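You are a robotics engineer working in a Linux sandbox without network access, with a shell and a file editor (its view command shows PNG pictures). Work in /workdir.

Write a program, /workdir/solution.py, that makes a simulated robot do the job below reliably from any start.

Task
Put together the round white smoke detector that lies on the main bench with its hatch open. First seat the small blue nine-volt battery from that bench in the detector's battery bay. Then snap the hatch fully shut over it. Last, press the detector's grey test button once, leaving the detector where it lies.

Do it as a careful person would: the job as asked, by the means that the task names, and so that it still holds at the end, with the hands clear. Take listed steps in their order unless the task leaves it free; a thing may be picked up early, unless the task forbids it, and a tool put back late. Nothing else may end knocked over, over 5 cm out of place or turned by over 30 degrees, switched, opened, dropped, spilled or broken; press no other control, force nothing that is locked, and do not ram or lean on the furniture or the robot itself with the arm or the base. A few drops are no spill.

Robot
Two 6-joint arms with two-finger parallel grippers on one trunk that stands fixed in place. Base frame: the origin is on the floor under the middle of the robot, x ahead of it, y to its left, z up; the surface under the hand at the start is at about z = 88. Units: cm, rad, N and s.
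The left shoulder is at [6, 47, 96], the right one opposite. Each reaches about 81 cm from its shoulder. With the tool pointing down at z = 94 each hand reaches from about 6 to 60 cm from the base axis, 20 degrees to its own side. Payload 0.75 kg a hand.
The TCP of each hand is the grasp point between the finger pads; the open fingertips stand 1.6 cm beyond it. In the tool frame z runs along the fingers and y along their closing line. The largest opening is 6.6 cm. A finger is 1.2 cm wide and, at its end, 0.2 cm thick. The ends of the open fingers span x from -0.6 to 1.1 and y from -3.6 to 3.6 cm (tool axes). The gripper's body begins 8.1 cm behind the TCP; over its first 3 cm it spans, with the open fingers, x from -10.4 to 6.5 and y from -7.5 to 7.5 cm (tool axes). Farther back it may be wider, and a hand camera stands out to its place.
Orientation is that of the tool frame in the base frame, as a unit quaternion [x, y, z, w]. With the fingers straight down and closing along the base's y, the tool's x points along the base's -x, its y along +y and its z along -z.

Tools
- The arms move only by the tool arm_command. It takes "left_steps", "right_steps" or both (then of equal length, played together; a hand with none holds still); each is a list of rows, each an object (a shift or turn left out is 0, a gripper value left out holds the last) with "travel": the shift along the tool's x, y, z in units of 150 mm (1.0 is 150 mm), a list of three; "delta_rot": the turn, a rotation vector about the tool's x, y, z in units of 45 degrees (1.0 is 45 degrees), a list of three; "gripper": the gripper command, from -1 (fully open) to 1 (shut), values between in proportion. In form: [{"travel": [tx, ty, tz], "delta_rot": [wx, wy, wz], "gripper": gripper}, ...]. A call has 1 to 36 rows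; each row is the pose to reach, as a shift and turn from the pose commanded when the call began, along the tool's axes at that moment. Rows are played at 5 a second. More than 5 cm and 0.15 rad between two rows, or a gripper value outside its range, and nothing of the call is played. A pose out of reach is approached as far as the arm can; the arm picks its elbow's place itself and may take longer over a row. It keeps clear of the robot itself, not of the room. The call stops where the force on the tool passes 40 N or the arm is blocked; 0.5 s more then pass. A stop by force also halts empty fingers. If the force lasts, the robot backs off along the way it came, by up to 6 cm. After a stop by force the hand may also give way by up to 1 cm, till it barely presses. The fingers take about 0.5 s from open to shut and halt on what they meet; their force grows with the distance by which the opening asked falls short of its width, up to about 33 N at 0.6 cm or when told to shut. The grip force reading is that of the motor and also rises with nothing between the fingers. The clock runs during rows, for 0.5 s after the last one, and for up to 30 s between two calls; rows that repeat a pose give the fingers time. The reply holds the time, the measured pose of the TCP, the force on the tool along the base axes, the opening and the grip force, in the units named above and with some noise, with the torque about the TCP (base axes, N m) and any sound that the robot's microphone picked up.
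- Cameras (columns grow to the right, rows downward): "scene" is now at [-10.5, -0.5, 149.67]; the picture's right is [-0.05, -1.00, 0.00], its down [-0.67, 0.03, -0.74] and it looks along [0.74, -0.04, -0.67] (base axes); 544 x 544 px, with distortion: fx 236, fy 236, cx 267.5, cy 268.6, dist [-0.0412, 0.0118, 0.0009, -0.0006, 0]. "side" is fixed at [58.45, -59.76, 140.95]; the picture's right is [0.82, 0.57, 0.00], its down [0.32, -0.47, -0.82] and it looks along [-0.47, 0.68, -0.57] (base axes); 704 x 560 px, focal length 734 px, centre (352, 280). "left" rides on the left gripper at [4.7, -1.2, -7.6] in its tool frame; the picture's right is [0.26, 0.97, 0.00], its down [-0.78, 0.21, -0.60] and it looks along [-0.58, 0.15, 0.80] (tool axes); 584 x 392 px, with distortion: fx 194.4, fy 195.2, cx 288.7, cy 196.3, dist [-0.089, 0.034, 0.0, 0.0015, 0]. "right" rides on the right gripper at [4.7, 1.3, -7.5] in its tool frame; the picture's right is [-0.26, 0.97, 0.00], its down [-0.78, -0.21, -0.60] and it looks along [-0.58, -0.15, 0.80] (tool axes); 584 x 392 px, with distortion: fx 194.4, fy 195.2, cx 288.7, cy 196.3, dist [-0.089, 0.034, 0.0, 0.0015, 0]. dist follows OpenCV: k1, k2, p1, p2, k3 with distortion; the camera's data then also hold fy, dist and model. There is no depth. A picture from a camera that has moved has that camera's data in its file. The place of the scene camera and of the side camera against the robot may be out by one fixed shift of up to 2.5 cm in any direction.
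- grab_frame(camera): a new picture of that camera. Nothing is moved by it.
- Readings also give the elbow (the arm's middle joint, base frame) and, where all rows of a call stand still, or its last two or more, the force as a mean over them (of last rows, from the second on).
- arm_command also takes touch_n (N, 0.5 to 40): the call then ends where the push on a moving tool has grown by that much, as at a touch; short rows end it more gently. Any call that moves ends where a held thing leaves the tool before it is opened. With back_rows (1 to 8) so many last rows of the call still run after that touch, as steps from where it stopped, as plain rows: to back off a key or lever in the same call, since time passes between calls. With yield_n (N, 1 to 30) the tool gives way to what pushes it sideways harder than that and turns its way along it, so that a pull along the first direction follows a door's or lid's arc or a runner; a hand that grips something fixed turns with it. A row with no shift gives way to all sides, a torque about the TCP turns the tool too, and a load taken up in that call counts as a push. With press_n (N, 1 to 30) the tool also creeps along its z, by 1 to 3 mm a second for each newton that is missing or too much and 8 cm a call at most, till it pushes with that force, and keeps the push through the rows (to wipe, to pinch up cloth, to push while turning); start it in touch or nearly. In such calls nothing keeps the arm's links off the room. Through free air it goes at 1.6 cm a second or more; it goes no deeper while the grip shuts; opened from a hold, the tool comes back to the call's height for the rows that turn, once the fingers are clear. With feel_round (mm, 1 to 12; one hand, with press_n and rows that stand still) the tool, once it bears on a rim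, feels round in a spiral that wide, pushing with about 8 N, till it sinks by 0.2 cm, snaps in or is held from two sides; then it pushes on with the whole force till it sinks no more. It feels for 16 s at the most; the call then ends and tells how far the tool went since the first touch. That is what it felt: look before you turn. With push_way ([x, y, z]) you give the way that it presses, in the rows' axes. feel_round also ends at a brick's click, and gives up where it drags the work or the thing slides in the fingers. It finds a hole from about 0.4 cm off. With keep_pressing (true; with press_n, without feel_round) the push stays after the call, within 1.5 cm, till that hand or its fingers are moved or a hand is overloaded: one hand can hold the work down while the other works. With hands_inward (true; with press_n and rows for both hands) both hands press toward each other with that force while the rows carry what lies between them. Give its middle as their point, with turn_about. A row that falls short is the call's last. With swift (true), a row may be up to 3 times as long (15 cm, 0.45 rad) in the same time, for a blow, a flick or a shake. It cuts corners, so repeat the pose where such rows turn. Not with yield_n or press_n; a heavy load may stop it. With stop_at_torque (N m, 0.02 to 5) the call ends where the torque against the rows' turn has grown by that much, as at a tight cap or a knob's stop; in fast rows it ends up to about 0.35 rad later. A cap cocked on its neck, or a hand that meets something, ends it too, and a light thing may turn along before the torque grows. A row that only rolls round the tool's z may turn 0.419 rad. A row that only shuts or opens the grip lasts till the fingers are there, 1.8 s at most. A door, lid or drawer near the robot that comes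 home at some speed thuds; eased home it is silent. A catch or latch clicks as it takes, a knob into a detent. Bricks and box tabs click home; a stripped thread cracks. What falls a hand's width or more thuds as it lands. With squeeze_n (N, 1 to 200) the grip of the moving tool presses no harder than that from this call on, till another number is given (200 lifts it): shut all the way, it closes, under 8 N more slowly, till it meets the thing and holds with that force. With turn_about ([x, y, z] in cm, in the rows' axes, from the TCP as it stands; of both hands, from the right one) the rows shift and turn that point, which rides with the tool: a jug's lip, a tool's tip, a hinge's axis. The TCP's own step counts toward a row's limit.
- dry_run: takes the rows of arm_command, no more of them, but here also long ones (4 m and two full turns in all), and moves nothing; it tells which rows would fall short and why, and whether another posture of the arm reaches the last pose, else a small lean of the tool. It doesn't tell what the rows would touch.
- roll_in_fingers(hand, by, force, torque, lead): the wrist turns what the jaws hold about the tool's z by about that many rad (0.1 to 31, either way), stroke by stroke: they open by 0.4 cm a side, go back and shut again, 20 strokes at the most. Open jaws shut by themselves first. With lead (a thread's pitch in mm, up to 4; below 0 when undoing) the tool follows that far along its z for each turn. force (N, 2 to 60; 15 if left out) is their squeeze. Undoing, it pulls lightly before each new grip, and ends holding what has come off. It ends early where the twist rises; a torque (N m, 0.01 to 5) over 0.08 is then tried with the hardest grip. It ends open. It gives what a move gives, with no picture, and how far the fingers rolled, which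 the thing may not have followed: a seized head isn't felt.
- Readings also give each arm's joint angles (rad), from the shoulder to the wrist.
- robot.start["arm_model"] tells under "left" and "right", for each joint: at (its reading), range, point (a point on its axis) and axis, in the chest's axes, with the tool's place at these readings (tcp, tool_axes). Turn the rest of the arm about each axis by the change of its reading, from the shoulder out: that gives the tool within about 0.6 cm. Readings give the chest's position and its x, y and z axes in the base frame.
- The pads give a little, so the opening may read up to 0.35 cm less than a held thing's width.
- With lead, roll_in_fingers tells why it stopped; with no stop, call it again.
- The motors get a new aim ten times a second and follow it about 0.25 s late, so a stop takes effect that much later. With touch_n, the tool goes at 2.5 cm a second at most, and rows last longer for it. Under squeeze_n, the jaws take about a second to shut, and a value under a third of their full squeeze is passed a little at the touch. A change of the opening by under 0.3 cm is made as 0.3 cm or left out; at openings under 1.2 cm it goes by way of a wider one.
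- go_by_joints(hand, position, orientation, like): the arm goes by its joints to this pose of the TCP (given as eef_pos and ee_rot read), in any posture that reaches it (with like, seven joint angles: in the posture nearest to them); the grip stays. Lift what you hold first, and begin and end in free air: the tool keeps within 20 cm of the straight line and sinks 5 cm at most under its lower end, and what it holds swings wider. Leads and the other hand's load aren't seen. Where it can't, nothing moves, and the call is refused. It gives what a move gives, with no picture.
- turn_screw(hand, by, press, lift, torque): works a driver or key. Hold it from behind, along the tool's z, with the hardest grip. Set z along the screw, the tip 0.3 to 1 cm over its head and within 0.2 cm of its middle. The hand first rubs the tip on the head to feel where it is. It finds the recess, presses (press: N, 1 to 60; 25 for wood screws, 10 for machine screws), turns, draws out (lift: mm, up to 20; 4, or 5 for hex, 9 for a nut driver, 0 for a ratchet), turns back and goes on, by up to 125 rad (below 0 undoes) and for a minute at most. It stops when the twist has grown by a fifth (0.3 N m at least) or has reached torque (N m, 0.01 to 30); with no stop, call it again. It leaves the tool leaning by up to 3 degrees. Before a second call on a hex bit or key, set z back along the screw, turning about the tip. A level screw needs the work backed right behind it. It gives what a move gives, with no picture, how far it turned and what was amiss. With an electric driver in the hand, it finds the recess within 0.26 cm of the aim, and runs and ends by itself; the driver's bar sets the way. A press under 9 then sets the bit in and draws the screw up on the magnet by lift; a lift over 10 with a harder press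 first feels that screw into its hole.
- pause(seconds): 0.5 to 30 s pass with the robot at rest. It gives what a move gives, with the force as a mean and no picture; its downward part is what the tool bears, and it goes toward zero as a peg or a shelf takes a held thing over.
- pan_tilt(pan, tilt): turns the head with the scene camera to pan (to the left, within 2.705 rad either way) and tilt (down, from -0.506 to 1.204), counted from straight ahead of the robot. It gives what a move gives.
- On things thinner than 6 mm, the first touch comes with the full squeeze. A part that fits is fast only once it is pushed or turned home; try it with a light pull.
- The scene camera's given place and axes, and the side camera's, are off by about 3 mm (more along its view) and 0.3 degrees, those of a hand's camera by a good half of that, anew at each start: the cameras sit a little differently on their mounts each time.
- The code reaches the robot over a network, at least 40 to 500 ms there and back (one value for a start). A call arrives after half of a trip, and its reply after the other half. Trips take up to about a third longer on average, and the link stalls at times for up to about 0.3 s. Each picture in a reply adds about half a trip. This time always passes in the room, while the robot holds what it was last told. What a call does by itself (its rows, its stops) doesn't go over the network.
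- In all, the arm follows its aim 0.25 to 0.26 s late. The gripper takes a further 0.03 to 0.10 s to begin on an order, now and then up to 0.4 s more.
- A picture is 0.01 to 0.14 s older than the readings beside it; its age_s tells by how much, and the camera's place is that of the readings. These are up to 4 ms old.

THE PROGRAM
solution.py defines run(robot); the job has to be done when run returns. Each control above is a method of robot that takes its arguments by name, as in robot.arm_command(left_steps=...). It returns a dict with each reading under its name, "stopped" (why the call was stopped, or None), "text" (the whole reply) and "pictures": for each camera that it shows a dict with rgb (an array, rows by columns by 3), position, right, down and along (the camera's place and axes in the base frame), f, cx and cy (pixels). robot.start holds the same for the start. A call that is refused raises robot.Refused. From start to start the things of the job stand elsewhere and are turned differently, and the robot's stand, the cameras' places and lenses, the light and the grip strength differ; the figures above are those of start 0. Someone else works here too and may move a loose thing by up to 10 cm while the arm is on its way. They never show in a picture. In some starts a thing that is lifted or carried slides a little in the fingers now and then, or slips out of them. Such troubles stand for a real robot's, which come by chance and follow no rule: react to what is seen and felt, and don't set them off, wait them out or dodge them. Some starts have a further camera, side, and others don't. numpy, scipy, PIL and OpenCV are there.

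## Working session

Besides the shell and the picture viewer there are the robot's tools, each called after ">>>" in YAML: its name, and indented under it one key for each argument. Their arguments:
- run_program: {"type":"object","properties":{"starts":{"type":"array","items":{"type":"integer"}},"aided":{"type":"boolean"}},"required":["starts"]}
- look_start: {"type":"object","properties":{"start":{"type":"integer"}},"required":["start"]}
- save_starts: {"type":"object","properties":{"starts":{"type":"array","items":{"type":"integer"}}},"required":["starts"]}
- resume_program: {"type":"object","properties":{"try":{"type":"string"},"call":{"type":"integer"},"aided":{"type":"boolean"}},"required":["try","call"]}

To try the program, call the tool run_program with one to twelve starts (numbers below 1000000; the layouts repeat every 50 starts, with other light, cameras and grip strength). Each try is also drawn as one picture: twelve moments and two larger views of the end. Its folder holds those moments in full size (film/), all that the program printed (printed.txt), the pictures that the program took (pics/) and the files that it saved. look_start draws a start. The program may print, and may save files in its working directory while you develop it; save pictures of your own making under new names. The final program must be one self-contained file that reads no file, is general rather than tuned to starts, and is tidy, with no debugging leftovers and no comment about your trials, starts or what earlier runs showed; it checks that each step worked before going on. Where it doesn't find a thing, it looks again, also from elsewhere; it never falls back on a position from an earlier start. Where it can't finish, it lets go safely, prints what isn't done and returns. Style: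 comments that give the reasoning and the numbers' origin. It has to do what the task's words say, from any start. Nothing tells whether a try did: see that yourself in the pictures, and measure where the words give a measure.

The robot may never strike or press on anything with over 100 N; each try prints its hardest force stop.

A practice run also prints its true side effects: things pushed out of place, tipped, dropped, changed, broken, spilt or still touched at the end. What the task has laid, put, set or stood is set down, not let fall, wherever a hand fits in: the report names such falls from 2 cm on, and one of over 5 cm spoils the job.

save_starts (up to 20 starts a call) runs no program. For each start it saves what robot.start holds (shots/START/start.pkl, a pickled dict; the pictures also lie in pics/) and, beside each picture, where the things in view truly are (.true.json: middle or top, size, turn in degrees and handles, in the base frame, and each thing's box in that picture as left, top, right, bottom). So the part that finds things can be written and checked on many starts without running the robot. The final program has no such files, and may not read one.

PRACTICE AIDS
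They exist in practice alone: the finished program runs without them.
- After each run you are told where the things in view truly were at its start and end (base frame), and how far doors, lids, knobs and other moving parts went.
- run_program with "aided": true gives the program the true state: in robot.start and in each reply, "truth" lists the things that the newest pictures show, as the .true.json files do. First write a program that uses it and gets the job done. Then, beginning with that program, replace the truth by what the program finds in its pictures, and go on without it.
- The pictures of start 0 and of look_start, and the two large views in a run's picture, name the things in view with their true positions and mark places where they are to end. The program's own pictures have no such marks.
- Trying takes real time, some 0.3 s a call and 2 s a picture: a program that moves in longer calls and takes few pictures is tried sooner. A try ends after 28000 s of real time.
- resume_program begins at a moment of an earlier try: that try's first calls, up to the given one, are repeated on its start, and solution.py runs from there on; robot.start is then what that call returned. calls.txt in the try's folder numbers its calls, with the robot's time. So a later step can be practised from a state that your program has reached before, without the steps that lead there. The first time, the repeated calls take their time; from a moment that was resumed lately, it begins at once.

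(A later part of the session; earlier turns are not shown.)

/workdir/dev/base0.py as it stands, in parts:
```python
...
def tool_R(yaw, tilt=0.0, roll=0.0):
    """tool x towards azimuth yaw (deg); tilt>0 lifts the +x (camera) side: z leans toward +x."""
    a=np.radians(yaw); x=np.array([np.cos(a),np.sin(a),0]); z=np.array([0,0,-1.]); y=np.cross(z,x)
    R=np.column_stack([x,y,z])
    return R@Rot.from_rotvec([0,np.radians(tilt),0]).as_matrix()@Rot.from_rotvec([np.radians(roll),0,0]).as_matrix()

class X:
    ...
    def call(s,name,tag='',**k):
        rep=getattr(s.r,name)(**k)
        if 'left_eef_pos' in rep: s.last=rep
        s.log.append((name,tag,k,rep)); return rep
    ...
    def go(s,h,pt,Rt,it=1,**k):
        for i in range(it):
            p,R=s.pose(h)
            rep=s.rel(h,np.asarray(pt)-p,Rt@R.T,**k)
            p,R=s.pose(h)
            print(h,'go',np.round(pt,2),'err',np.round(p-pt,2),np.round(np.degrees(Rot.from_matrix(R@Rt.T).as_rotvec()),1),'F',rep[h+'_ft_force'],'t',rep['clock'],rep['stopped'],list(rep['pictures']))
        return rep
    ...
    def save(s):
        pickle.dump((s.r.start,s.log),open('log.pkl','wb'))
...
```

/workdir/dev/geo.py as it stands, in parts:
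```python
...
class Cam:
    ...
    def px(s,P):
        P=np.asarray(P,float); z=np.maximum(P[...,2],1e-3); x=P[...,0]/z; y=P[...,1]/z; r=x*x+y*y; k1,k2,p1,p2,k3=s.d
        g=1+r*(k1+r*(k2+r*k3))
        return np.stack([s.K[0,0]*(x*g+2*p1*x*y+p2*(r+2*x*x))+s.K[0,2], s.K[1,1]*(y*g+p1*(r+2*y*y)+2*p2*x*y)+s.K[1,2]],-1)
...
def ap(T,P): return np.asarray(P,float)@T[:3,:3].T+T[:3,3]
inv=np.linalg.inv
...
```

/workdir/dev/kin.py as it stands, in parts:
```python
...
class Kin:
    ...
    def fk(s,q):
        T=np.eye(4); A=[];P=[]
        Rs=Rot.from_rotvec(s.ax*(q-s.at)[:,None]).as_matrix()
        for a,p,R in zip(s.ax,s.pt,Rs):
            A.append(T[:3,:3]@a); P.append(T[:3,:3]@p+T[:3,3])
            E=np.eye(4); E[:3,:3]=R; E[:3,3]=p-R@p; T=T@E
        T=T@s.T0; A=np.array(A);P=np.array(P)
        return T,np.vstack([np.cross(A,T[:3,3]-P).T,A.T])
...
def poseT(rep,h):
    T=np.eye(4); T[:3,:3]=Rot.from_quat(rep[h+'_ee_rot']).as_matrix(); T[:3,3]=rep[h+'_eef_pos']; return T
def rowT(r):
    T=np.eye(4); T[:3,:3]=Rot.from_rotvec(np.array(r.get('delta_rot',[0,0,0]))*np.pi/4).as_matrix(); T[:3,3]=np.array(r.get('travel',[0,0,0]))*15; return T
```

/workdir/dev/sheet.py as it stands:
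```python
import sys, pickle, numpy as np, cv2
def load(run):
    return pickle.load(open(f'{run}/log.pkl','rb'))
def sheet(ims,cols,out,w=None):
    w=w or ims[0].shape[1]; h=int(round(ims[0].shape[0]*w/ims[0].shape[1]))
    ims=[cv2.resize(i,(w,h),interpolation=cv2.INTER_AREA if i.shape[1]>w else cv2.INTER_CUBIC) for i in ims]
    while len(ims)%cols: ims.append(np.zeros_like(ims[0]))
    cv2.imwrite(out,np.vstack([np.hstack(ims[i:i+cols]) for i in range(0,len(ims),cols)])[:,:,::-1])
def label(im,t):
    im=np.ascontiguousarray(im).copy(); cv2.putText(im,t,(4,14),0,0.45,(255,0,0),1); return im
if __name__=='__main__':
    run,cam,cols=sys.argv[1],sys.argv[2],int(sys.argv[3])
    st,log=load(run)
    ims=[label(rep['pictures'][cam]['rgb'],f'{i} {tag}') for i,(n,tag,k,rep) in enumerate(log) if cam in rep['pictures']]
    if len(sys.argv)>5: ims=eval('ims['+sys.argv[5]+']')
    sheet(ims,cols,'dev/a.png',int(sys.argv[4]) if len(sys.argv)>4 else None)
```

```bash
cd /workdir; python3 - <<'E'
import sys; sys.path.insert(0,'dev')
from sheet import *; from kin import *
np.set_printoptions(precision=2,suppress=True,linewidth=200)
st,log=load('runs/004_start1'); h='left'; K=Kin(st,h); 
print([l for l in log[9][3]['text'].split('\n') if not l.startswith(('left_','right_','chest'))])
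print(log[9][3].keys())
i0=13; C=poseT(log[i0][3],h); M0=C.copy(); qp=np.array(log[i0][3][h+'_joint angles'])[J]; q0=qp
for n,tag,k,rep in log[i0+1:]:
    if h+'_steps' in k: C=C@rowT(k[h+'_steps'][-1])
    q=np.array(rep[h+'_joint angles'])[J]; M=poseT(rep,h)
    qc,e=K.ik(C,q)
    print('c',C[:3,3]-M0[:3,3],'m',M[:3,3]-M0[:3,3],'qc',np.round((qc-q0)*1000).astype(int),'q',np.round((q-q0)*1000).astype(int))
sheet([log[i][3]['pictures']['side']['rgb'] for i in (3,6)]+[log[i][3]['pictures']['left']['rgb'] for i in (4,7)],2,'dev/a.png')
E
```

```text
['clock: 10.7', 'left hand out of reach, approached as far as the arm can: row 1 (row 1: the arm is stretched; short by 0.7 cm and 0.122 rad)', "left joints allow a turn about the tool's z of: [4.014, -2.094]", 'head pan, tilt: [-0.278, 0.782]']
dict_keys(['stopped', 'text', 'clock', 'left_eef_pos', 'left_ee_rot', 'left_ft_force', 'left_ft_torque', 'left_finger_gap', 'left_gripper_force', 'left_joint angles', 'left_elbow', 'left hand out of reach, approached as far as the arm can', 'right_eef_pos', 'right_ee_rot', 'right_ft_force', 'right_ft_torque', 'right_finger_gap', 'right_gripper_force', 'right_joint angles', 'right_elbow', "left joints allow a turn about the tool's z of", 'chest position', 'chest axes', 'head pan, tilt', 'truth', 'pictures'])
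c [0.1 0.  0. ] m [0.   0.02 0.01] qc [ 0  5 -5 -1  4 -1] q [0 0 0 0 0 0]
c [ 0.2 -0.  -0. ] m [0.01 0.02 0.02] qc [-1  7 -9 -1  5 -2] q [ 0  0  0 -2  0  0]
c [ 0.3 -0.  -0. ] m [0.02 0.03 0.05] qc [ -3  10 -12  -1   7  -3] q [ 0  0  0 -2  0  0]
c [ 0.4 -0.  -0. ] m [0.16 0.01 0.27] qc [ -4  12 -16  -1   8  -4] q [-2  0 -5 -2  2  0]
c [ 0.5 -0.  -0. ] m [0.26 0.02 0.35] qc [ -6  15 -20  -1  10  -5] q [-3  0 -8 -2  4  0]
c [ 0.6 -0.  -0. ] m [0.33 0.03 0.45] qc [ -7  17 -23  -1  11  -7] q [ -3  -2 -10  -2   6   0]
c [ 0.5 -0.  -0. ] m [0.37 0.03 0.5 ] qc [ -6  15 -20  -1  10  -5] q [ -3  -2 -12  -2   6   0]
c [0.4 0.  0. ] m [ 0.38 -0.01  0.52] qc [ -4  12 -16  -1   8  -4] q [ -3  -2 -12  -2   6   0]
c [0.3 0.  0. ] m [ 0.38 -0.01  0.52] qc [ -3  10 -12  -1   7  -3] q [ -3  -2 -12  -2   6   0]
c [0.2 0.  0. ] m [0.29 0.02 0.45] qc [-1  7 -9 -1  5 -2] q [ -3  -2 -10  -2   6   2]
c [0.1 0.  0. ] m [ 0.17 -0.05  0.44] qc [ 0  5 -5 -1  4 -1] q [ 0 -2 -8 -2  6  5]
c [0. 0. 0.] m [0.05 0.01 0.27] qc [ 2  2 -2 -2  2  1] q [ 0 -2 -3 -4  4  5]
c [-0.1  0.   0. ] m [-0.02  0.01  0.21] qc [ 3  0  2 -2  1  2] q [ 2 -4 -1 -4  2  5]
c [-0.2  0.   0. ] m [-0.13  0.03  0.2 ] qc [ 5 -3  5 -2 -1  3] q [ 4 -7  4 -4  0  5]
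c [-0.3  0.   0. ] m [-0.26 -0.02  0.19] qc [ 6 -5  9 -2 -2  4] q [ 7 -9  7 -4 -1  8]
c [-0.4  0.   0. ] m [-0.38  0.    0.21] qc [ 8 -8 12 -2 -3  6] q [  7 -13  13  -4  -3  10]
c [-0.3  0.   0. ] m [-0.39  0.    0.21] qc [ 6 -5  9 -2 -2  4] q [  7 -13  13  -4  -3  10]
c [-0.2  0.   0. ] m [-0.39  0.    0.23] qc [ 5 -3  5 -2 -1  3] q [  7 -13  13  -4  -3  10]
c [-0.1  0.   0. ] m [-0.38  0.    0.25] qc [ 3  0  2 -2  1  2] q [  7 -13  13  -4  -3  10]
c [0. 0. 0.] m [-0.31  0.04  0.26] qc [ 2  2 -2 -2  2  1] q [  7 -13  13  -4  -3  10]
c [0.  0.1 0. ] m [-0.29  0.05  0.29] qc [ 0  0  1 -1  2 -2] q [  5 -14  11  -4  -3  10]
c [0.  0.2 0. ] m [-0.2   0.15  0.3 ] qc [-2 -2  4  0  2 -4] q [  4 -14  11  -4  -3   7]
c [0.  0.3 0. ] m [-0.1   0.2   0.32] qc [-4 -4  7  0  2 -6] q [  0 -14  11  -4  -3   5]
c [0.  0.4 0. ] m [-0.06  0.25  0.33] qc [-6 -6 10  1  1 -8] q [ -2 -14  11  -4  -3   2]
c [0.  0.5 0. ] m [-0.1   0.31  0.28] qc [ -8  -8  12   1   1 -11] q [ -2 -14  13  -4  -3   0]
c [0.  0.6 0. ] m [-0.07  0.39  0.26] qc [-10 -10  15   2   1 -13] q [ -3 -14  14  -4  -3  -2]
c [0.  0.5 0. ] m [-0.07  0.4   0.27] qc [ -8  -8  12   1   1 -11] q [ -3 -16  14  -4  -3  -2]
c [0.  0.4 0. ] m [-0.08  0.4   0.28] qc [-6 -6 10  1  1 -8] q [ -3 -16  14  -2  -3  -2]
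c [0.  0.3 0. ] m [-0.08  0.4   0.29] qc [-4 -4  7  0  2 -6] q [ -3 -16  14  -2  -3  -2]
c [0.  0.2 0. ] m [-0.17  0.3   0.33] qc [-2 -2  4  0  2 -4] q [ -2 -16  14  -2  -3   2]
c [0.  0.1 0. ] m [-0.24  0.24  0.32] qc [ 0  0  1 -1  2 -2] q [  2 -16  14  -2  -3   3]
c [0. 0. 0.] m [-0.27  0.19  0.35] qc [ 2  2 -2 -2  2  1] q [  2 -16  14  -2  -3   5]
c [-0.  -0.1  0. ] m [-0.28  0.15  0.39] qc [ 3  4 -5 -2  3  3] q [  4 -18  13  -4  -3   7]
c [-0.  -0.2  0. ] m [-0.15  0.    0.64] qc [ 5  6 -8 -3  3  5] q [  4 -18   6  -4  -1   8]
c [-0.  -0.3  0. ] m [-0.12 -0.07  0.8 ] qc [  7   8 -10  -3   3   7] q [  5 -18   0  -2   0   8]
c [-0.  -0.4  0. ] m [-0.18 -0.18  0.84] qc [  9  10 -13  -4   3  10] q [  7 -18   0  -2   0  12]
c [-0.  -0.3  0. ] m [-0.17 -0.19  0.86] qc [  7   8 -10  -3   3   7] q [  7 -18  -1  -2   0  12]
c [-0.  -0.2  0. ] m [-0.17 -0.19  0.88] qc [ 5  6 -8 -3  3  5] q [  7 -18  -1  -2   2  12]
c [-0.  -0.1  0. ] m [-0.15 -0.17  0.89] qc [ 3  4 -5 -2  3  3] q [  7 -18  -1  -2   2  12]
c [0.   0.   0.01] m [-0.09 -0.1   0.9 ] qc [ 2  2 -2 -2  2  1] q [  5 -18  -1  -2   2  10]
c [ 0.01 -0.    0.41] m [-0.21 -0.03  0.88] qc [  2  -1 -11  -4  14   5] q [  4 -18  -1  -2   9  10]
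c [ 0.01 -0.01  0.81] m [-0.25 -0.04  1.09] qc [  2  -4 -20  -5  26   9] q [  4 -18 -10  -2  21  14]
c [ 0.01 -0.01  1.21] m [-0.32  0.03  1.24] qc [  2  -8 -29  -7  38  13] q [  4 -18 -15  -4  34  15]
c [ 0.01 -0.01  1.61] m [-0.24 -0.02  1.59] qc [  2 -11 -39  -9  50  17] q [  4 -18 -28  -6  44  21]
c [ 0.01 -0.01  2.01] m [-0.28  0.01  1.85] qc [  2 -14 -48 -11  62  21] q [  4 -18 -36  -7  58  22]
c [ 0.01 -0.01  2.41] m [-0.28  0.01  2.21] qc [  2 -17 -58 -12  74  25] q [  4 -20 -47  -9  70  28]
c [ 0.01 -0.01  2.01] m [-0.18 -0.06  2.27] qc [  2 -14 -48 -11  62  21] q [  4 -21 -47  -9  67  28]
c [ 0.01 -0.01  1.61] m [-0.11 -0.08  2.13] qc [  2 -11 -39  -9  50  17] q [  4 -21 -41  -9  56  26]
c [ 0.01 -0.01  1.21] m [-0.13 -0.04  1.8 ] qc [  2  -8 -29  -7  38  13] q [  4 -21 -29  -7  42  21]
c [ 0.01 -0.01  0.81] m [-0.13 -0.05  1.59] qc [  2  -4 -20  -5  26   9] q [  4 -21 -21  -6  30  15]
c [ 0.   -0.    0.41] m [-0.11 -0.06  1.41] qc [  2  -1 -11  -4  14   5] q [  4 -21 -14  -4  20  14]
c [-0.    0.    0.01] m [-0.08 -0.1   1.27] qc [ 2  2 -2 -2  2  1] q [  4 -21  -8  -2  11  10]
c [-0.01  0.01 -0.39] m [-0.06 -0.11  1.11] qc [ 2  6  7  0 -9 -3] q [  4 -21  -1   0   2   7]
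c [-0.01  0.01 -0.79] m [-0.06 -0.06  0.79] qc [  2   9  16   2 -21  -8] q [  2 -21   9   3 -12   0]
c [-0.02  0.02 -1.19] m [-0.06 -0.07  0.56] qc [  2  13  25   5 -33 -12] q [  2 -21  18   5 -26  -5]
c [-0.03  0.03 -1.59] m [-0.07 -0.07  0.34] qc [  2  17  33   7 -45 -16] q [  2 -21  25   7 -35  -9]
c [-0.02  0.02 -1.19] m [-0.09 -0.05  0.3 ] qc [  2  13  25   5 -33 -12] q [  2 -21  27   7 -35  -9]
c [-0.01  0.01 -0.79] m [-0.24  0.05  0.27] qc [  2   9  16   2 -21  -8] q [  2 -21  27   7 -24  -7]
c [-0.    0.   -0.39] m [-0.22  0.06  0.5 ] qc [ 2  6  7  0 -9 -3] q [  2 -21  18   5 -14  -2]
c [ 0.   -0.    0.01] m [-0.23  0.05  0.77] qc [ 2  2 -2 -2  2  1] q [  2 -21   7   3   0   3]
c [ 0.   -0.    0.01] m [-0.22  0.05  0.8 ] qc [ 2  2 -2 -2  2  1] q [  2 -21   7   3   0   3]
c [ 0.   -0.    0.01] m [-0.21  0.04  0.82] qc [ 2  2 -2 -2  2  1] q [  2 -21   6   3   0   3]
c [ 0.   -0.    0.01] m [-0.19  0.03  0.85] qc [ 2  2 -2 -2  2  1] q [  2 -21   6   3   0   3]
c [ 0.   -0.    0.01] m [-0.15 -0.01  0.93] qc [ 2  2 -2 -2  2  1] q [  2 -21   4   3   2   3]
```

View /workdir/dev/a.png

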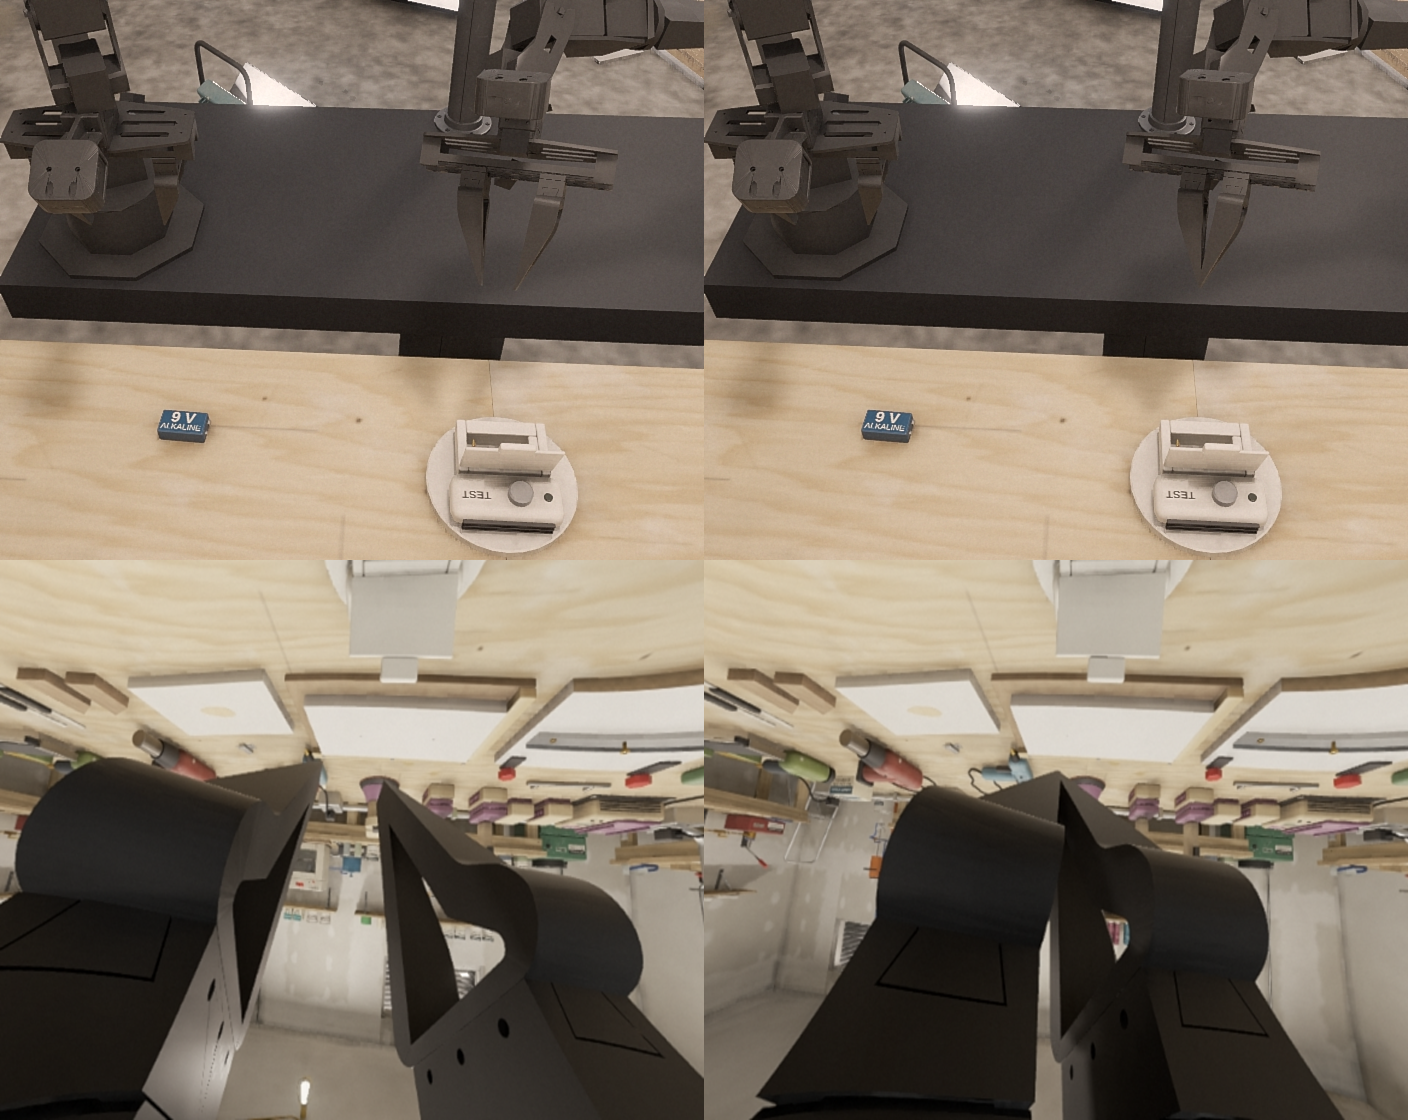

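```bash
cd /workdir; python3 - <<'E'
import sys; sys.path.insert(0,'dev')
from sheet import *; from geo import *; from kin import poseT
import json
np.set_printoptions(precision=2,suppress=True,linewidth=200)
st,log=load('runs/003_start14'); TT=pickle.load(open('dev/TT.pkl','rb'))
def H(x,l,n,a=105):
    a=np.radians(a); return [x,0.3-l*np.cos(a)+n*np.sin(a),3.7+l*np.sin(a)+n*np.cos(a)]
for i in (21,25):
    cam=Cam(log[i][3]['pictures']['left']); Ttc=inv(poseT(log[i-1][3],'left'))@cam.T
    print(V6(Ttc))
    print(i,ap(Ttc@TT[i],[H(-1.2,6.4,0),H(1.2,6.4,0),H(-4,5.2,-.1),H(4.2,5.2,-.1)]))
for s in range(5):
    d=pickle.load(open(f'shots/{s}/start.pkl','rb'))
    print(V6(inv(poseT(d,'left'))@Cam(d['pictures']['left']).T),V6(inv(poseT(d,'right'))@Cam(d['pictures']['right']).T))
E
```

```text
[ 4.85 -1.26 -7.6  -0.54 -0.42  1.26]
21 [[ 1.84  5.73 -2.91]
 [-0.56  5.74 -2.98]
 [ 4.6   5.33 -1.69]
 [-3.6   5.37 -1.92]]
[ 4.81 -1.24 -7.6  -0.54 -0.42  1.26]
25 [[ 4.91  6.27 -3.39]
 [ 2.51  6.25 -3.56]
 [ 7.62  5.91 -2.05]
 [-0.56  5.86 -2.62]]
[ 4.8  -1.33 -7.62 -0.54 -0.42  1.26] [ 4.63  1.21 -7.5  -0.45 -0.58  1.76]
[ 4.65 -1.35 -7.59 -0.55 -0.42  1.26] [ 4.69  1.34 -7.46 -0.45 -0.59  1.76]
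[ 4.65 -1.15 -7.62 -0.54 -0.42  1.27] [ 4.8   1.26 -7.5  -0.45 -0.58  1.76]
[ 4.72 -1.35 -7.56 -0.55 -0.42  1.26] [ 4.67  1.28 -7.49 -0.45 -0.58  1.76]
[ 4.73 -1.36 -7.58 -0.55 -0.42  1.26] [ 4.63  1.29 -7.5  -0.45 -0.58  1.76]
```

```bash
cd /workdir; cat >> dev/geo.py <<'E'
def draw(cam,T,polys,cx,cy,h,size=760,im=None,col=(255,0,0)):
    s=size/(2*h)
    if im is None:
        p=cv2.copyMakeBorder(cam.rgb,400,400,400,400,0)
        im=cv2.resize(p[cy-h+400:cy+h+400,cx-h+400:cx+h+400],(size,size),interpolation=cv2.INTER_CUBIC)
    for P in polys:
        P=np.asarray(P,float)
        if len(P)>1: P=np.vstack([np.linspace(a,b,8) for a,b in zip(P[:-1],P[1:])])
        uv=(cam.px(ap(T,P))-[cx-h,cy-h]+.5)*s-.5
        if len(P)==1: cv2.circle(im,tuple(np.round(uv[0]).astype(int)),2,col,-1)
        else: cv2.polylines(im,[np.round(np.clip(uv,-1e4,1e4)*16).astype(np.int32)],False,col,1,cv2.LINE_AA,4)
    return im
def R4(x0,x1,y0,y1,z): return [(x0,y0,z),(x1,y0,z),(x1,y1,z),(x0,y1,z),(x0,y0,z)]
def circ(x,y,z,r,n=24): return [(x+r*np.cos(a),y+r*np.sin(a),z) for a in np.linspace(0,2*np.pi,n+1)]
def H(x,l,n,a=105):
    a=np.radians(a); return [x,0.3-l*np.cos(a)+n*np.sin(a),3.7+l*np.sin(a)+n*np.cos(a)]
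E
python3 - <<'E'
import sys; sys.path.insert(0,'dev')
from sheet import *; from geo import *; from kin import poseT
st,log=load('runs/003_start14'); TT=pickle.load(open('dev/TT.pkl','rb'))
M=[R4(-2.35,3.39,-3.5,-.5,3.6),R4(-3.95,4.2,-4.95,.3,3.6),circ(0,0,1.2,7),circ(-1,3,4.7,1.1),
 [H(-3.95,0,-.1),H(-3.95,5.25,-.1),H(4.2,5.25,-.1),H(4.2,0,-.1)],[H(-1.2,5.25,-.1),H(-1.2,6.6,-.1),H(1.2,6.6,-.1),H(1.2,5.25,-.1)]]
F=[[(-.6,s*3.4,1.6),(1.1,s*3.4,1.6)] for s in (1,-1)]
ims=[]
for i,c in ((21,(370,150,140)),(25,(400,150,180)),(38,(180,130,180)),(45,(170,150,170))):
    cam=Cam(log[i][3]['pictures']['left']); Ttc=inv(poseT(log[i-1][3],'left'))@cam.T
    im=draw(cam,TT[i],M,*c); ims.append(draw(cam,inv(Ttc),F,*c,im=im,col=(0,255,0)))
sheet(ims,2,'dev/a.png')
E
```

```text
(no output)
```

View /workdir/dev/a.png

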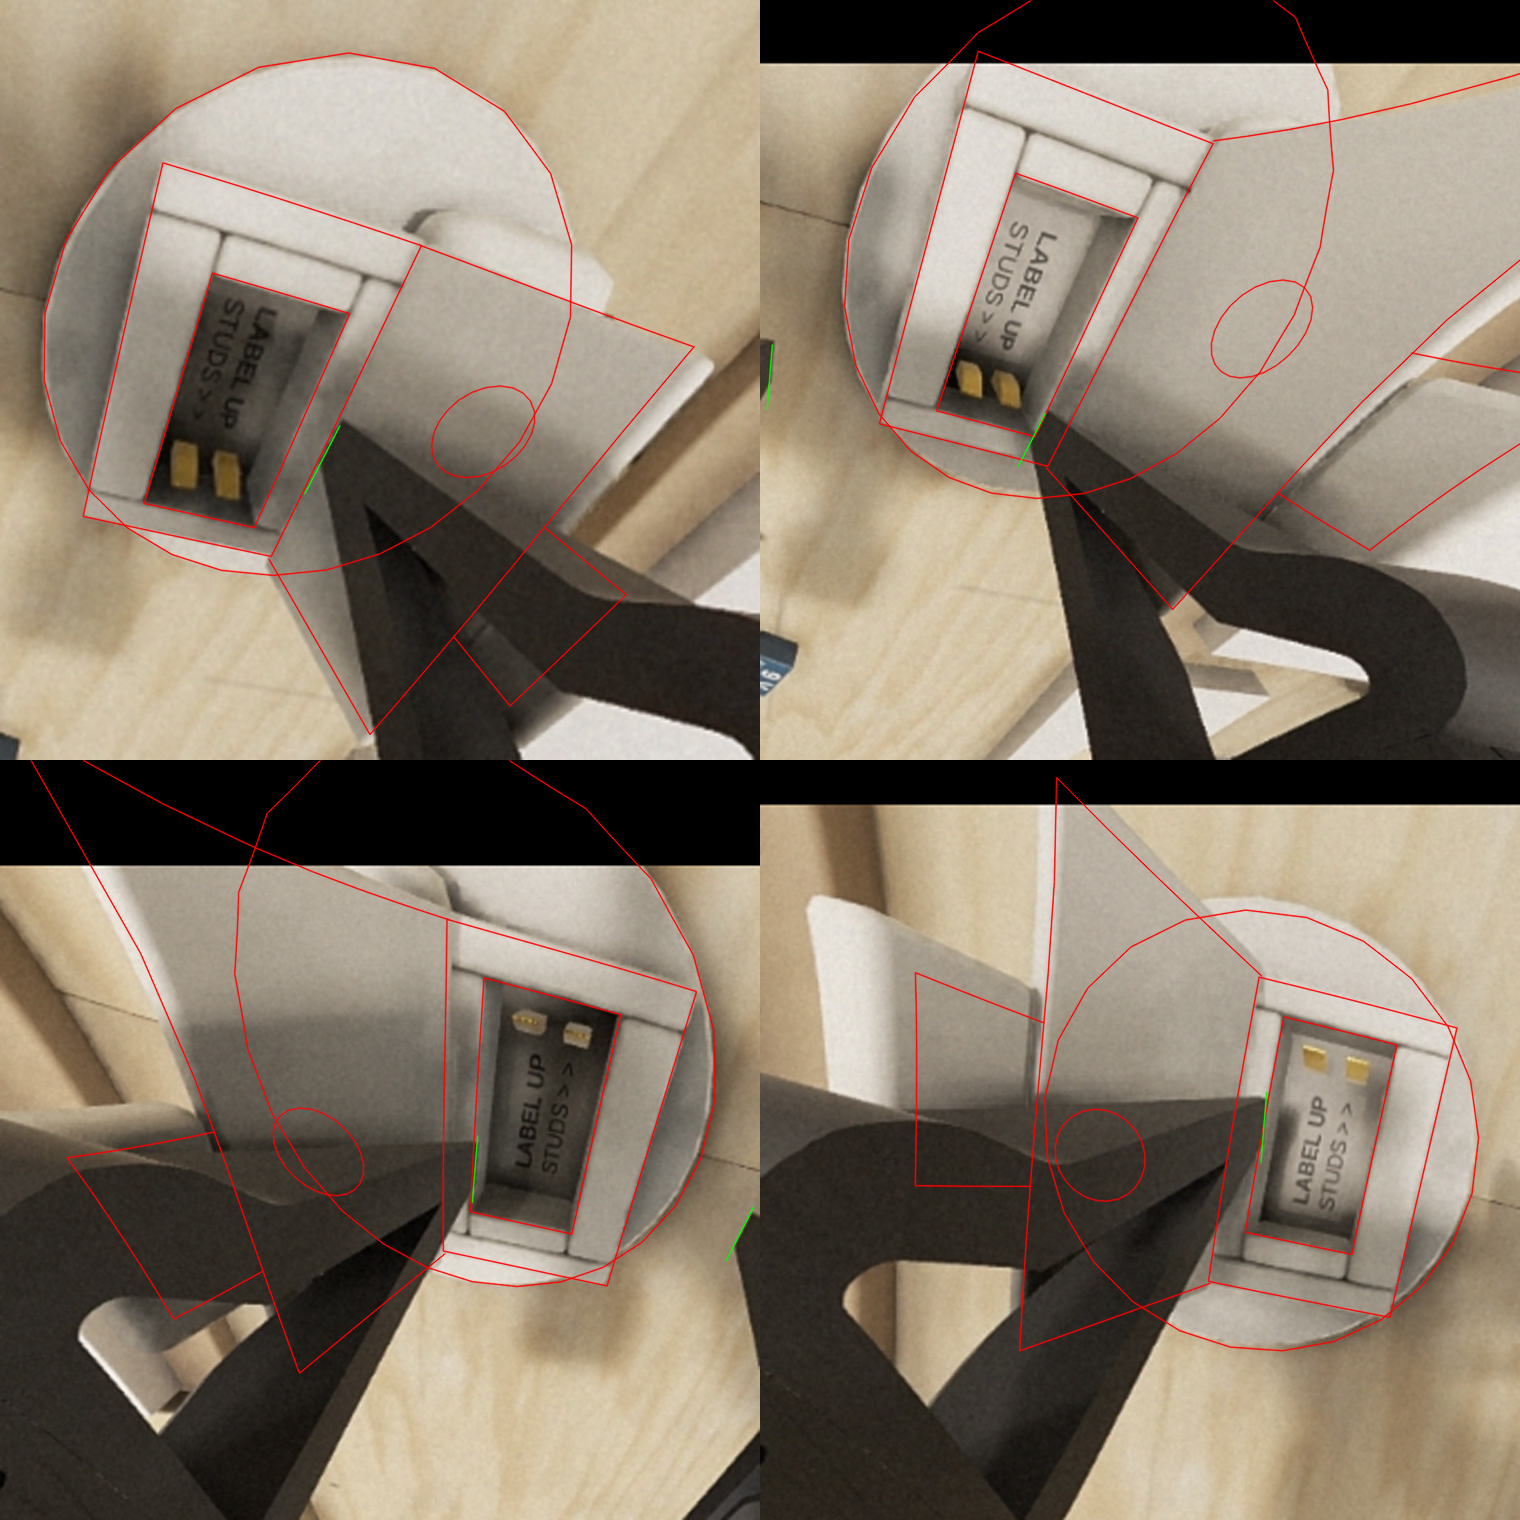

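```bash
cd /workdir; python3 - <<'E'
import sys; sys.path.insert(0,'dev')
from sheet import *; from kin import *
np.set_printoptions(precision=2,suppress=True,linewidth=200)
for run,i0 in (('runs/003_start14',-1),('runs/004_start1',13)):
    st,log=load(run); h='left'; K=Kin(st,h); C=poseT(st if i0<0 else log[i0][3],h); qp=np.array((st if i0<0 else log[i0][3])[h+'_joint angles'])[J]
    D=[];TAU=[];DQ=[];Q=[]
    for n,tag,k,rep in log[i0+1:]:
        if h+'_steps' not in k: continue
        C=C@rowT(k[h+'_steps'][-1]); q=np.array(rep[h+'_joint angles'])[J]; M=poseT(rep,h); q,_=K.ik(M,q); F,Jm=K.fk(q)
        qc,e=K.ik(C,q); tau=Jm.T@np.r_[np.array(rep[h+'_ft_force'])/100,rep[h+'_ft_torque']]
        D.append(qc-q);TAU.append(tau);DQ.append(q-qp);Q.append(q); qp=q
        if i0<0: print(np.round(DQ[-1]*1000).astype(int),np.round(D[-1]*1000).astype(int),tau)
    D=np.array(D);TAU=np.array(TAU);DQ=np.array(DQ)
    for j in range(6):
        a,b=np.polyfit(TAU[:,j],D[:,j],1); m=np.abs(DQ[:,j])>0.004
        print(j,'kp %.1f'%(1/a),'off %.1f'%(b*1000),'res %.1f'%(np.std(D[:,j]-a*TAU[:,j]-b)*1000),'fric',np.percentile(-TAU[m,j]*np.sign(DQ[m,j]),[10,50,90]))
E
```

```text
[  -2  406 -288    0 -125   -3] [ -3   7 -12  -2   0  -3] [0.02 3.29 7.   0.08 4.62 0.01]
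[ -4   7 -13   0   0  -4] [ -1   8 -11  -3   0  -1] [0.41 2.5  6.74 0.27 4.93 0.03]
[  45  -29  223   -1 -170   44] [  4 -38  22  -3 -10   4] [-0.5  -0.74 -6.25 -0.11 -4.59 -0.03]
[  8 -52  43  -5 -18  11] [  2 -30   9   2   0   0] [-0.25 -1.12 -6.39 -0.05 -4.4  -0.01]
[  -1   -3   93    4 -112   -2] [ 1  4  1  2  0 -4] [ 0.13 -2.19 -3.67 -0.06 -1.62  0.04]
[ -2  26   1   3  -2 -11] [ 2 11 -9 -1  2  4] [0.05 0.35 3.16 0.09 2.23 0.05]
[   1    1 -140   -4  154 -766] [ 2 -8 -5  0  3 -8] [0.24 3.   5.57 0.11 2.82 0.03]
[ -1  -2   1   2   0 -18] [  3 -26  -1  -1   5  -2] [ 0.03  2.1   0.34  0.11 -1.    0.06]
[ -40   23 -142   -3   81 -823] [ -5   7 -10   3   3  -7] [0.39 3.01 6.96 0.19 4.37 0.03]
[ -8  33 -14   4   2 -10] [-4  7 -4  1 -1 -1] [0.53 2.9  6.94 0.28 4.48 0.05]
[  -1    8  136   -1 -156    2] [-3 14 10  0 -7  3] [ 0.24 -3.45 -3.03  0.09 -0.66 -0.01]
[ 0 10 11  1 -7  0] [-2 10 13 -2 -6  7] [ 0.02 -2.63 -2.66 -0.07 -0.92 -0.04]
[  27   90 -121    2   47   36] [10 10 -3 -5 -5 12] [-0.13  2.75  7.11 -0.09  4.68 -0.03]
[ 18   6 -26 -11   9  18] [  4   3   6   2 -13   0] [-0.28  3.09  7.41  0.03  4.86 -0.02]
[-35 -77 -15   4 123 -41] [ -5 -37  -2   5  -2  -9] [0.63 3.86 2.74 0.16 0.16 0.04]
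[-11 -39 -14   9  18 -11] [ -4 -34  -1   0  -6  -7] [ 0.21  4.16  2.93 -0.05  0.14  0.05]
[  27  -47   36   -6   -5 1592] [  4 -38  16   0  -5   6] [-0.29 -1.06 -6.43 -0.1  -5.03 -0.02]
[ 8 -7 20 -1 -6 10] [  3 -34  11   2   3   9] [-0.14 -1.25 -6.5  -0.14 -5.07 -0.04]
[ -26   14  -36    4    6 1544] [-5  8 -6  0  1  7] [ 0.52  2.86  6.91  0.16  4.5  -0.05]
[-4 35 -9  0 -4  7] [ -7  15 -18  -2   5  -1] [ 0.09  2.11  5.72  0.12  4.17 -0.01]
[  -7   27  139   -1 -175   -1] [-3  8 12 -3 -8 -8] [ 0.16 -3.3  -3.21  0.15 -0.85  0.  ]
[  0   0  38  -1 -23 -13] [ 1  2  3 -3  3 -2] [ 0.14 -2.4  -3.22  0.01 -1.36 -0.02]
[-117 -192  282  352 -336 -252] [ -6 -27  11  11  -5  -7] [-0.75 -0.71 -5.78  0.49 -3.69 -0.  ]
[ -8 -26  10  22  -5  -9] [ -5 -31  11   6  -9  -5] [-0.55 -0.3  -5.07  0.48 -3.47 -0.03]
[ -1   0  65  25 -98 -45] [ -2   0  18   0 -13  -5] [ 0.55 -2.94 -3.48  0.68 -1.   -0.01]
[  0  20  16  -4 -16  -3] [ 0 11  9 -2 -1 -1] [-0.37 -2.81 -2.74  0.44 -0.6   0.05]
[   0  -11 -198  -52  257  107] [  3 -28  -4  -2  -1   3] [ 0.67  4.31  3.76 -0.34  0.76 -0.  ]
[  1 -34 -18  -3   4   5] [  5 -33   2   0  -6   2] [ 0.59  4.04  3.23 -0.52  0.47 -0.08]
0 kp -540.3 off -0.2 res 4.0 fric [-0.23  0.26  0.53]
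1 kp -790.0 off -7.7 res 19.5 fric [-2.99 -0.74  4.01]
2 kp -628.0 off 3.5 res 5.5 fric [2.84 5.64 6.98]
3 kp 206.3 off -0.3 res 3.0 fric [-0.49 -0.1   0.1 ]
4 kp 2730.7 off -2.7 res 4.9 fric [-4.83 -1.62 -0.14]
5 kp -12.3 off -0.5 res 4.8 fric [-0.01  0.03  0.05]Traceback (most recent call last):
  File "<stdin>", line 16, in <module>
    return _quantile_unchecked(
        a, q, axis, out, overwrite_input, method, keepdims, weights)
    return _ureduce(a,
                    func=_quantile_ureduce_func,
    ...<5 lines>...
                    overwrite_input=overwrite_input,
                    method=method)
    r = func(a, **kwargs)
    result = _quantile(arr,
                       quantiles=q,
    ...<2 lines>...
                       out=out,
                       weights=wgt)
    slices_having_nans = np.isnan(arr[-1, ...])
                                  ~~~^^^^^^^^^
IndexError: index -1 is out of bounds for axis 0 with size 0
```

```bash
cd /workdir; python3 - <<'E'
import sys; sys.path.insert(0,'dev')
from sheet import *; from kin import *
np.set_printoptions(precision=2,suppress=True,linewidth=200)
for back in (20,15,9.5):
  print('back',back)
  for run,i0 in (('runs/003_start14',-1),('runs/004_start1',13)):
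    st,log=load(run); h='left'; K=Kin(st,h); C=poseT(st if i0<0 else log[i0][3],h); qp=np.array((st if i0<0 else log[i0][3])[h+'_joint angles'])[J]
    D=[];TAU=[];DQ=[];Q=[]
    for n,tag,k,rep in log[i0+1:]:
        if h+'_steps' not in k: continue
        C=C@rowT(k[h+'_steps'][-1]); q=np.array(rep[h+'_joint angles'])[J]; M=poseT(rep,h); q,_=K.ik(M,q); F,Jm=K.fk(q)
        Jm[:3]+=np.cross(Jm[3:].T,-back*F[:3,2]).T
        qc,e=K.ik(C,q); tau=Jm.T@np.r_[np.array(rep[h+'_ft_force'])/100,rep[h+'_ft_torque']]
        D.append(qc-q);TAU.append(tau);DQ.append(q-qp);Q.append(q); qp=q
        if i0<0 and back==20: print(np.round(DQ[-1]*1000).astype(int),np.round(D[-1]*1000).astype(int),tau)
    D=np.array(D);TAU=np.array(TAU);DQ=np.array(DQ)
    for j in range(6):
        a,b=np.polyfit(TAU[:,j],D[:,j],1); m=np.abs(DQ[:,j])>0.003
        print(j,'kp %.1f'%(1/a),'off %.1f'%(b*1000),'res %.1f'%(np.std(D[:,j]-a*TAU[:,j]-b)*1000),end=' | ')
    print()
E
```

```text
back 20
[  -2  406 -288    0 -125   -3] [ -3   7 -12  -2   0  -3] [ 0.01 -1.3   2.41  0.07  0.03  0.01]
[ -4   7 -13   0   0  -4] [ -1   8 -11  -3   0  -1] [ 0.4  -2.31  1.93  0.1   0.12  0.03]
[  45  -29  223   -1 -170   44] [  4 -38  22  -3 -10   4] [-0.51  4.16 -1.35  0.11  0.31 -0.02]
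[  8 -52  43  -5 -18  11] [  2 -30   9   2   0   0] [-0.27  3.58 -1.68  0.07  0.3  -0.01]
[  -1   -3   93    4 -112   -2] [ 1  4  1  2  0 -4] [ 0.12 -0.32 -1.8  -0.13  0.25  0.04]
[ -2  26   1   3  -2 -11] [ 2 11 -9 -1  2  4] [ 0.04 -1.97  0.84  0.05 -0.09  0.05]
[   1    1 -140   -4  154 -766] [ 2 -8 -5  0  3 -8] [ 0.25 -0.14  2.43 -0.01 -0.32  0.03]
[ -1  -2   1   2   0 -18] [  3 -26  -1  -1   5  -2] [ 0.03  2.84  1.08  0.07 -0.26  0.06]
[ -40   23 -142   -3   81 -823] [ -5   7 -10   3   3  -7] [ 0.39 -1.64  2.31  0.01 -0.28  0.03]
[ -8  33 -14   4   2 -10] [-4  7 -4  1 -1 -1] [ 0.52 -1.82  2.21  0.05 -0.24  0.05]
[  -1    8  136   -1 -156    2] [-3 14 10  0 -7  3] [ 0.24 -2.58 -2.17 -0.    0.2  -0.01]
[ 0 10 11  1 -7  0] [-2 10 13 -2 -6  7] [ 0.02 -1.75 -1.78 -0.07 -0.04 -0.04]
[  27   90 -121    2   47   36] [10 10 -3 -5 -5 12] [-0.15 -2.24  2.11 -0.01 -0.31 -0.03]
[ 18   6 -26 -11   9  18] [  4   3   6   2 -13   0] [-0.24 -2.07  2.24  0.11 -0.3  -0.02]
[-35 -77 -15   4 123 -41] [ -5 -37  -2   5  -2  -9] [ 0.64  3.4   2.29 -0.12 -0.3   0.04]
[-11 -39 -14   9  18 -11] [ -4 -34  -1   0  -6  -7] [ 0.2   3.7   2.47 -0.14 -0.32  0.05]
[  27  -47   36   -6   -5 1592] [  4 -38  16   0  -5   6] [-0.29  4.16 -1.21  0.03  0.19 -0.02]
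[ 8 -7 20 -1 -6 10] [  3 -34  11   2   3   9] [-0.15  3.79 -1.46 -0.05 -0.04 -0.04]
[ -26   14  -36    4    6 1544] [-5  8 -6  0  1  7] [ 0.51 -1.83  2.21 -0.03 -0.19 -0.05]
[-4 35 -9  0 -4  7] [ -7  15 -18  -2   5  -1] [ 0.08 -1.82  1.79  0.09  0.24 -0.01]
[  -7   27  139   -1 -175   -1] [-3  8 12 -3 -8 -8] [ 0.16 -2.18 -2.08  0.08  0.27  0.  ]
[  0   0  38  -1 -23 -13] [ 1  2  3 -3  3 -2] [ 0.14 -0.88 -1.7  -0.04  0.15 -0.02]
[-117 -192  282  352 -336 -252] [ -6 -27  11  11  -5  -7] [ 0.44  3.13 -1.95 -0.09  0.28 -0.  ]
[ -8 -26  10  22  -5  -9] [ -5 -31  11   6  -9  -5] [ 0.56  3.1  -1.67 -0.1   0.06 -0.03]
[ -1   0  65  25 -98 -45] [ -2   0  18   0 -13  -5] [ 0.79 -1.57 -2.11 -0.08  0.27 -0.01]
[  0  20  16  -4 -16  -3] [ 0 11  9 -2 -1 -1] [-0.15 -1.87 -1.81  0.08  0.31  0.05]
[   0  -11 -198  -52  257  107] [  3 -28  -4  -2  -1   3] [ 0.42  3.29  2.75  0.1  -0.26 -0.  ]
[  1 -34 -18  -3   4   5] [  5 -33   2   0  -6   2] [ 0.43  3.28  2.47 -0.14 -0.29 -0.08]
0 kp -136.5 off 0.8 res 3.4 | 1 kp -132.4 off -5.8 res 3.3 | 2 kp -255.7 off 3.7 res 6.2 | 3 kp -54.9 off 0.1 res 2.9 | 4 kp -320.8 off -2.6 res 4.9 | 5 kp -12.3 off -0.5 res 4.8 | 
0 kp -233.5 off -2.0 res 1.6 | 1 kp -158.4 off 25.1 res 1.8 | 2 kp -247.0 off -2.2 res 2.5 | 3 kp -76.2 off 0.6 res 2.8 | 4 kp -113.3 off 0.8 res 3.0 | 5 kp -339.3 off -5.7 res 3.2 | 
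back 15
0 kp -150.6 off 0.6 res 3.5 | 1 kp -113.3 off -4.7 res 6.2 | 2 kp -334.3 off 3.6 res 5.7 | 3 kp -379.6 off 0.1 res 3.3 | 4 kp 646.2 off -2.7 res 4.9 | 5 kp -12.3 off -0.5 res 4.8 | 
0 kp -303.5 off -2.2 res 1.7 | 1 kp -141.0 off 25.4 res 3.3 | 2 kp -326.5 off -3.1 res 2.9 | 3 kp 163.3 off 0.6 res 2.9 | 4 kp 940.6 off 1.3 res 4.3 | 5 kp -385.3 off -5.7 res 3.2 | 
back 9.5
0 kp -202.2 off 0.2 res 3.8 | 1 kp -135.7 off -4.6 res 13.5 | 2 kp -436.7 off 3.6 res 5.5 | 3 kp 191.0 off -0.2 res 3.2 | 4 kp 1397.6 off -2.7 res 4.9 | 5 kp -12.3 off -0.5 res 4.8 | 
0 kp -483.8 off -2.3 res 1.8 | 1 kp -184.5 off 22.0 res 6.4 | 2 kp -418.6 off -3.6 res 3.1 | 3 kp 150.9 off 0.7 res 2.8 | 4 kp 414.6 off 1.9 res 3.9 | 5 kp -453.1 off -5.7 res 3.2 | 
```

```bash
cd /workdir; cat dev/base0.py dev/kin.py - > solution.py <<'E'

def run(robot):
    x=X(robot); rng=np.random.default_rng(1)
    B=np.array([3,20,8,3,6,3])*1e-3
    try:
        x.go('right',[32,-22,100],tool_R(180),1)
        x.go('left',[36,22,104],tool_R(225,10),1)
        x.go('left',[36,16,104],tool_R(270,20),1)
        K={h:Kin(robot.start,h) for h in ('left','right')}
        q0={h:np.array(x.last[h+'_joint angles'])[J] for h in K}; d=np.zeros(6)
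        for i in range(50):
            n=np.clip(d+rng.uniform(-2.5,2.5,6)*B,-3*B,3*B)
            k={}
            for h in K:
                D=np.linalg.inv(K[h].fk(q0[h]+d)[0])@K[h].fk(q0[h]+n)[0]
                k[h+'_steps']=[{'travel':(D[:3,3]/15).tolist(),'delta_rot':(Rot.from_matrix(D[:3,:3]).as_rotvec()/(np.pi/4)).tolist()}]*3
            x.call('arm_command',tag=n.copy(),**k); d=n
    finally:
        x.save()
E
```

```text
(no output)
```

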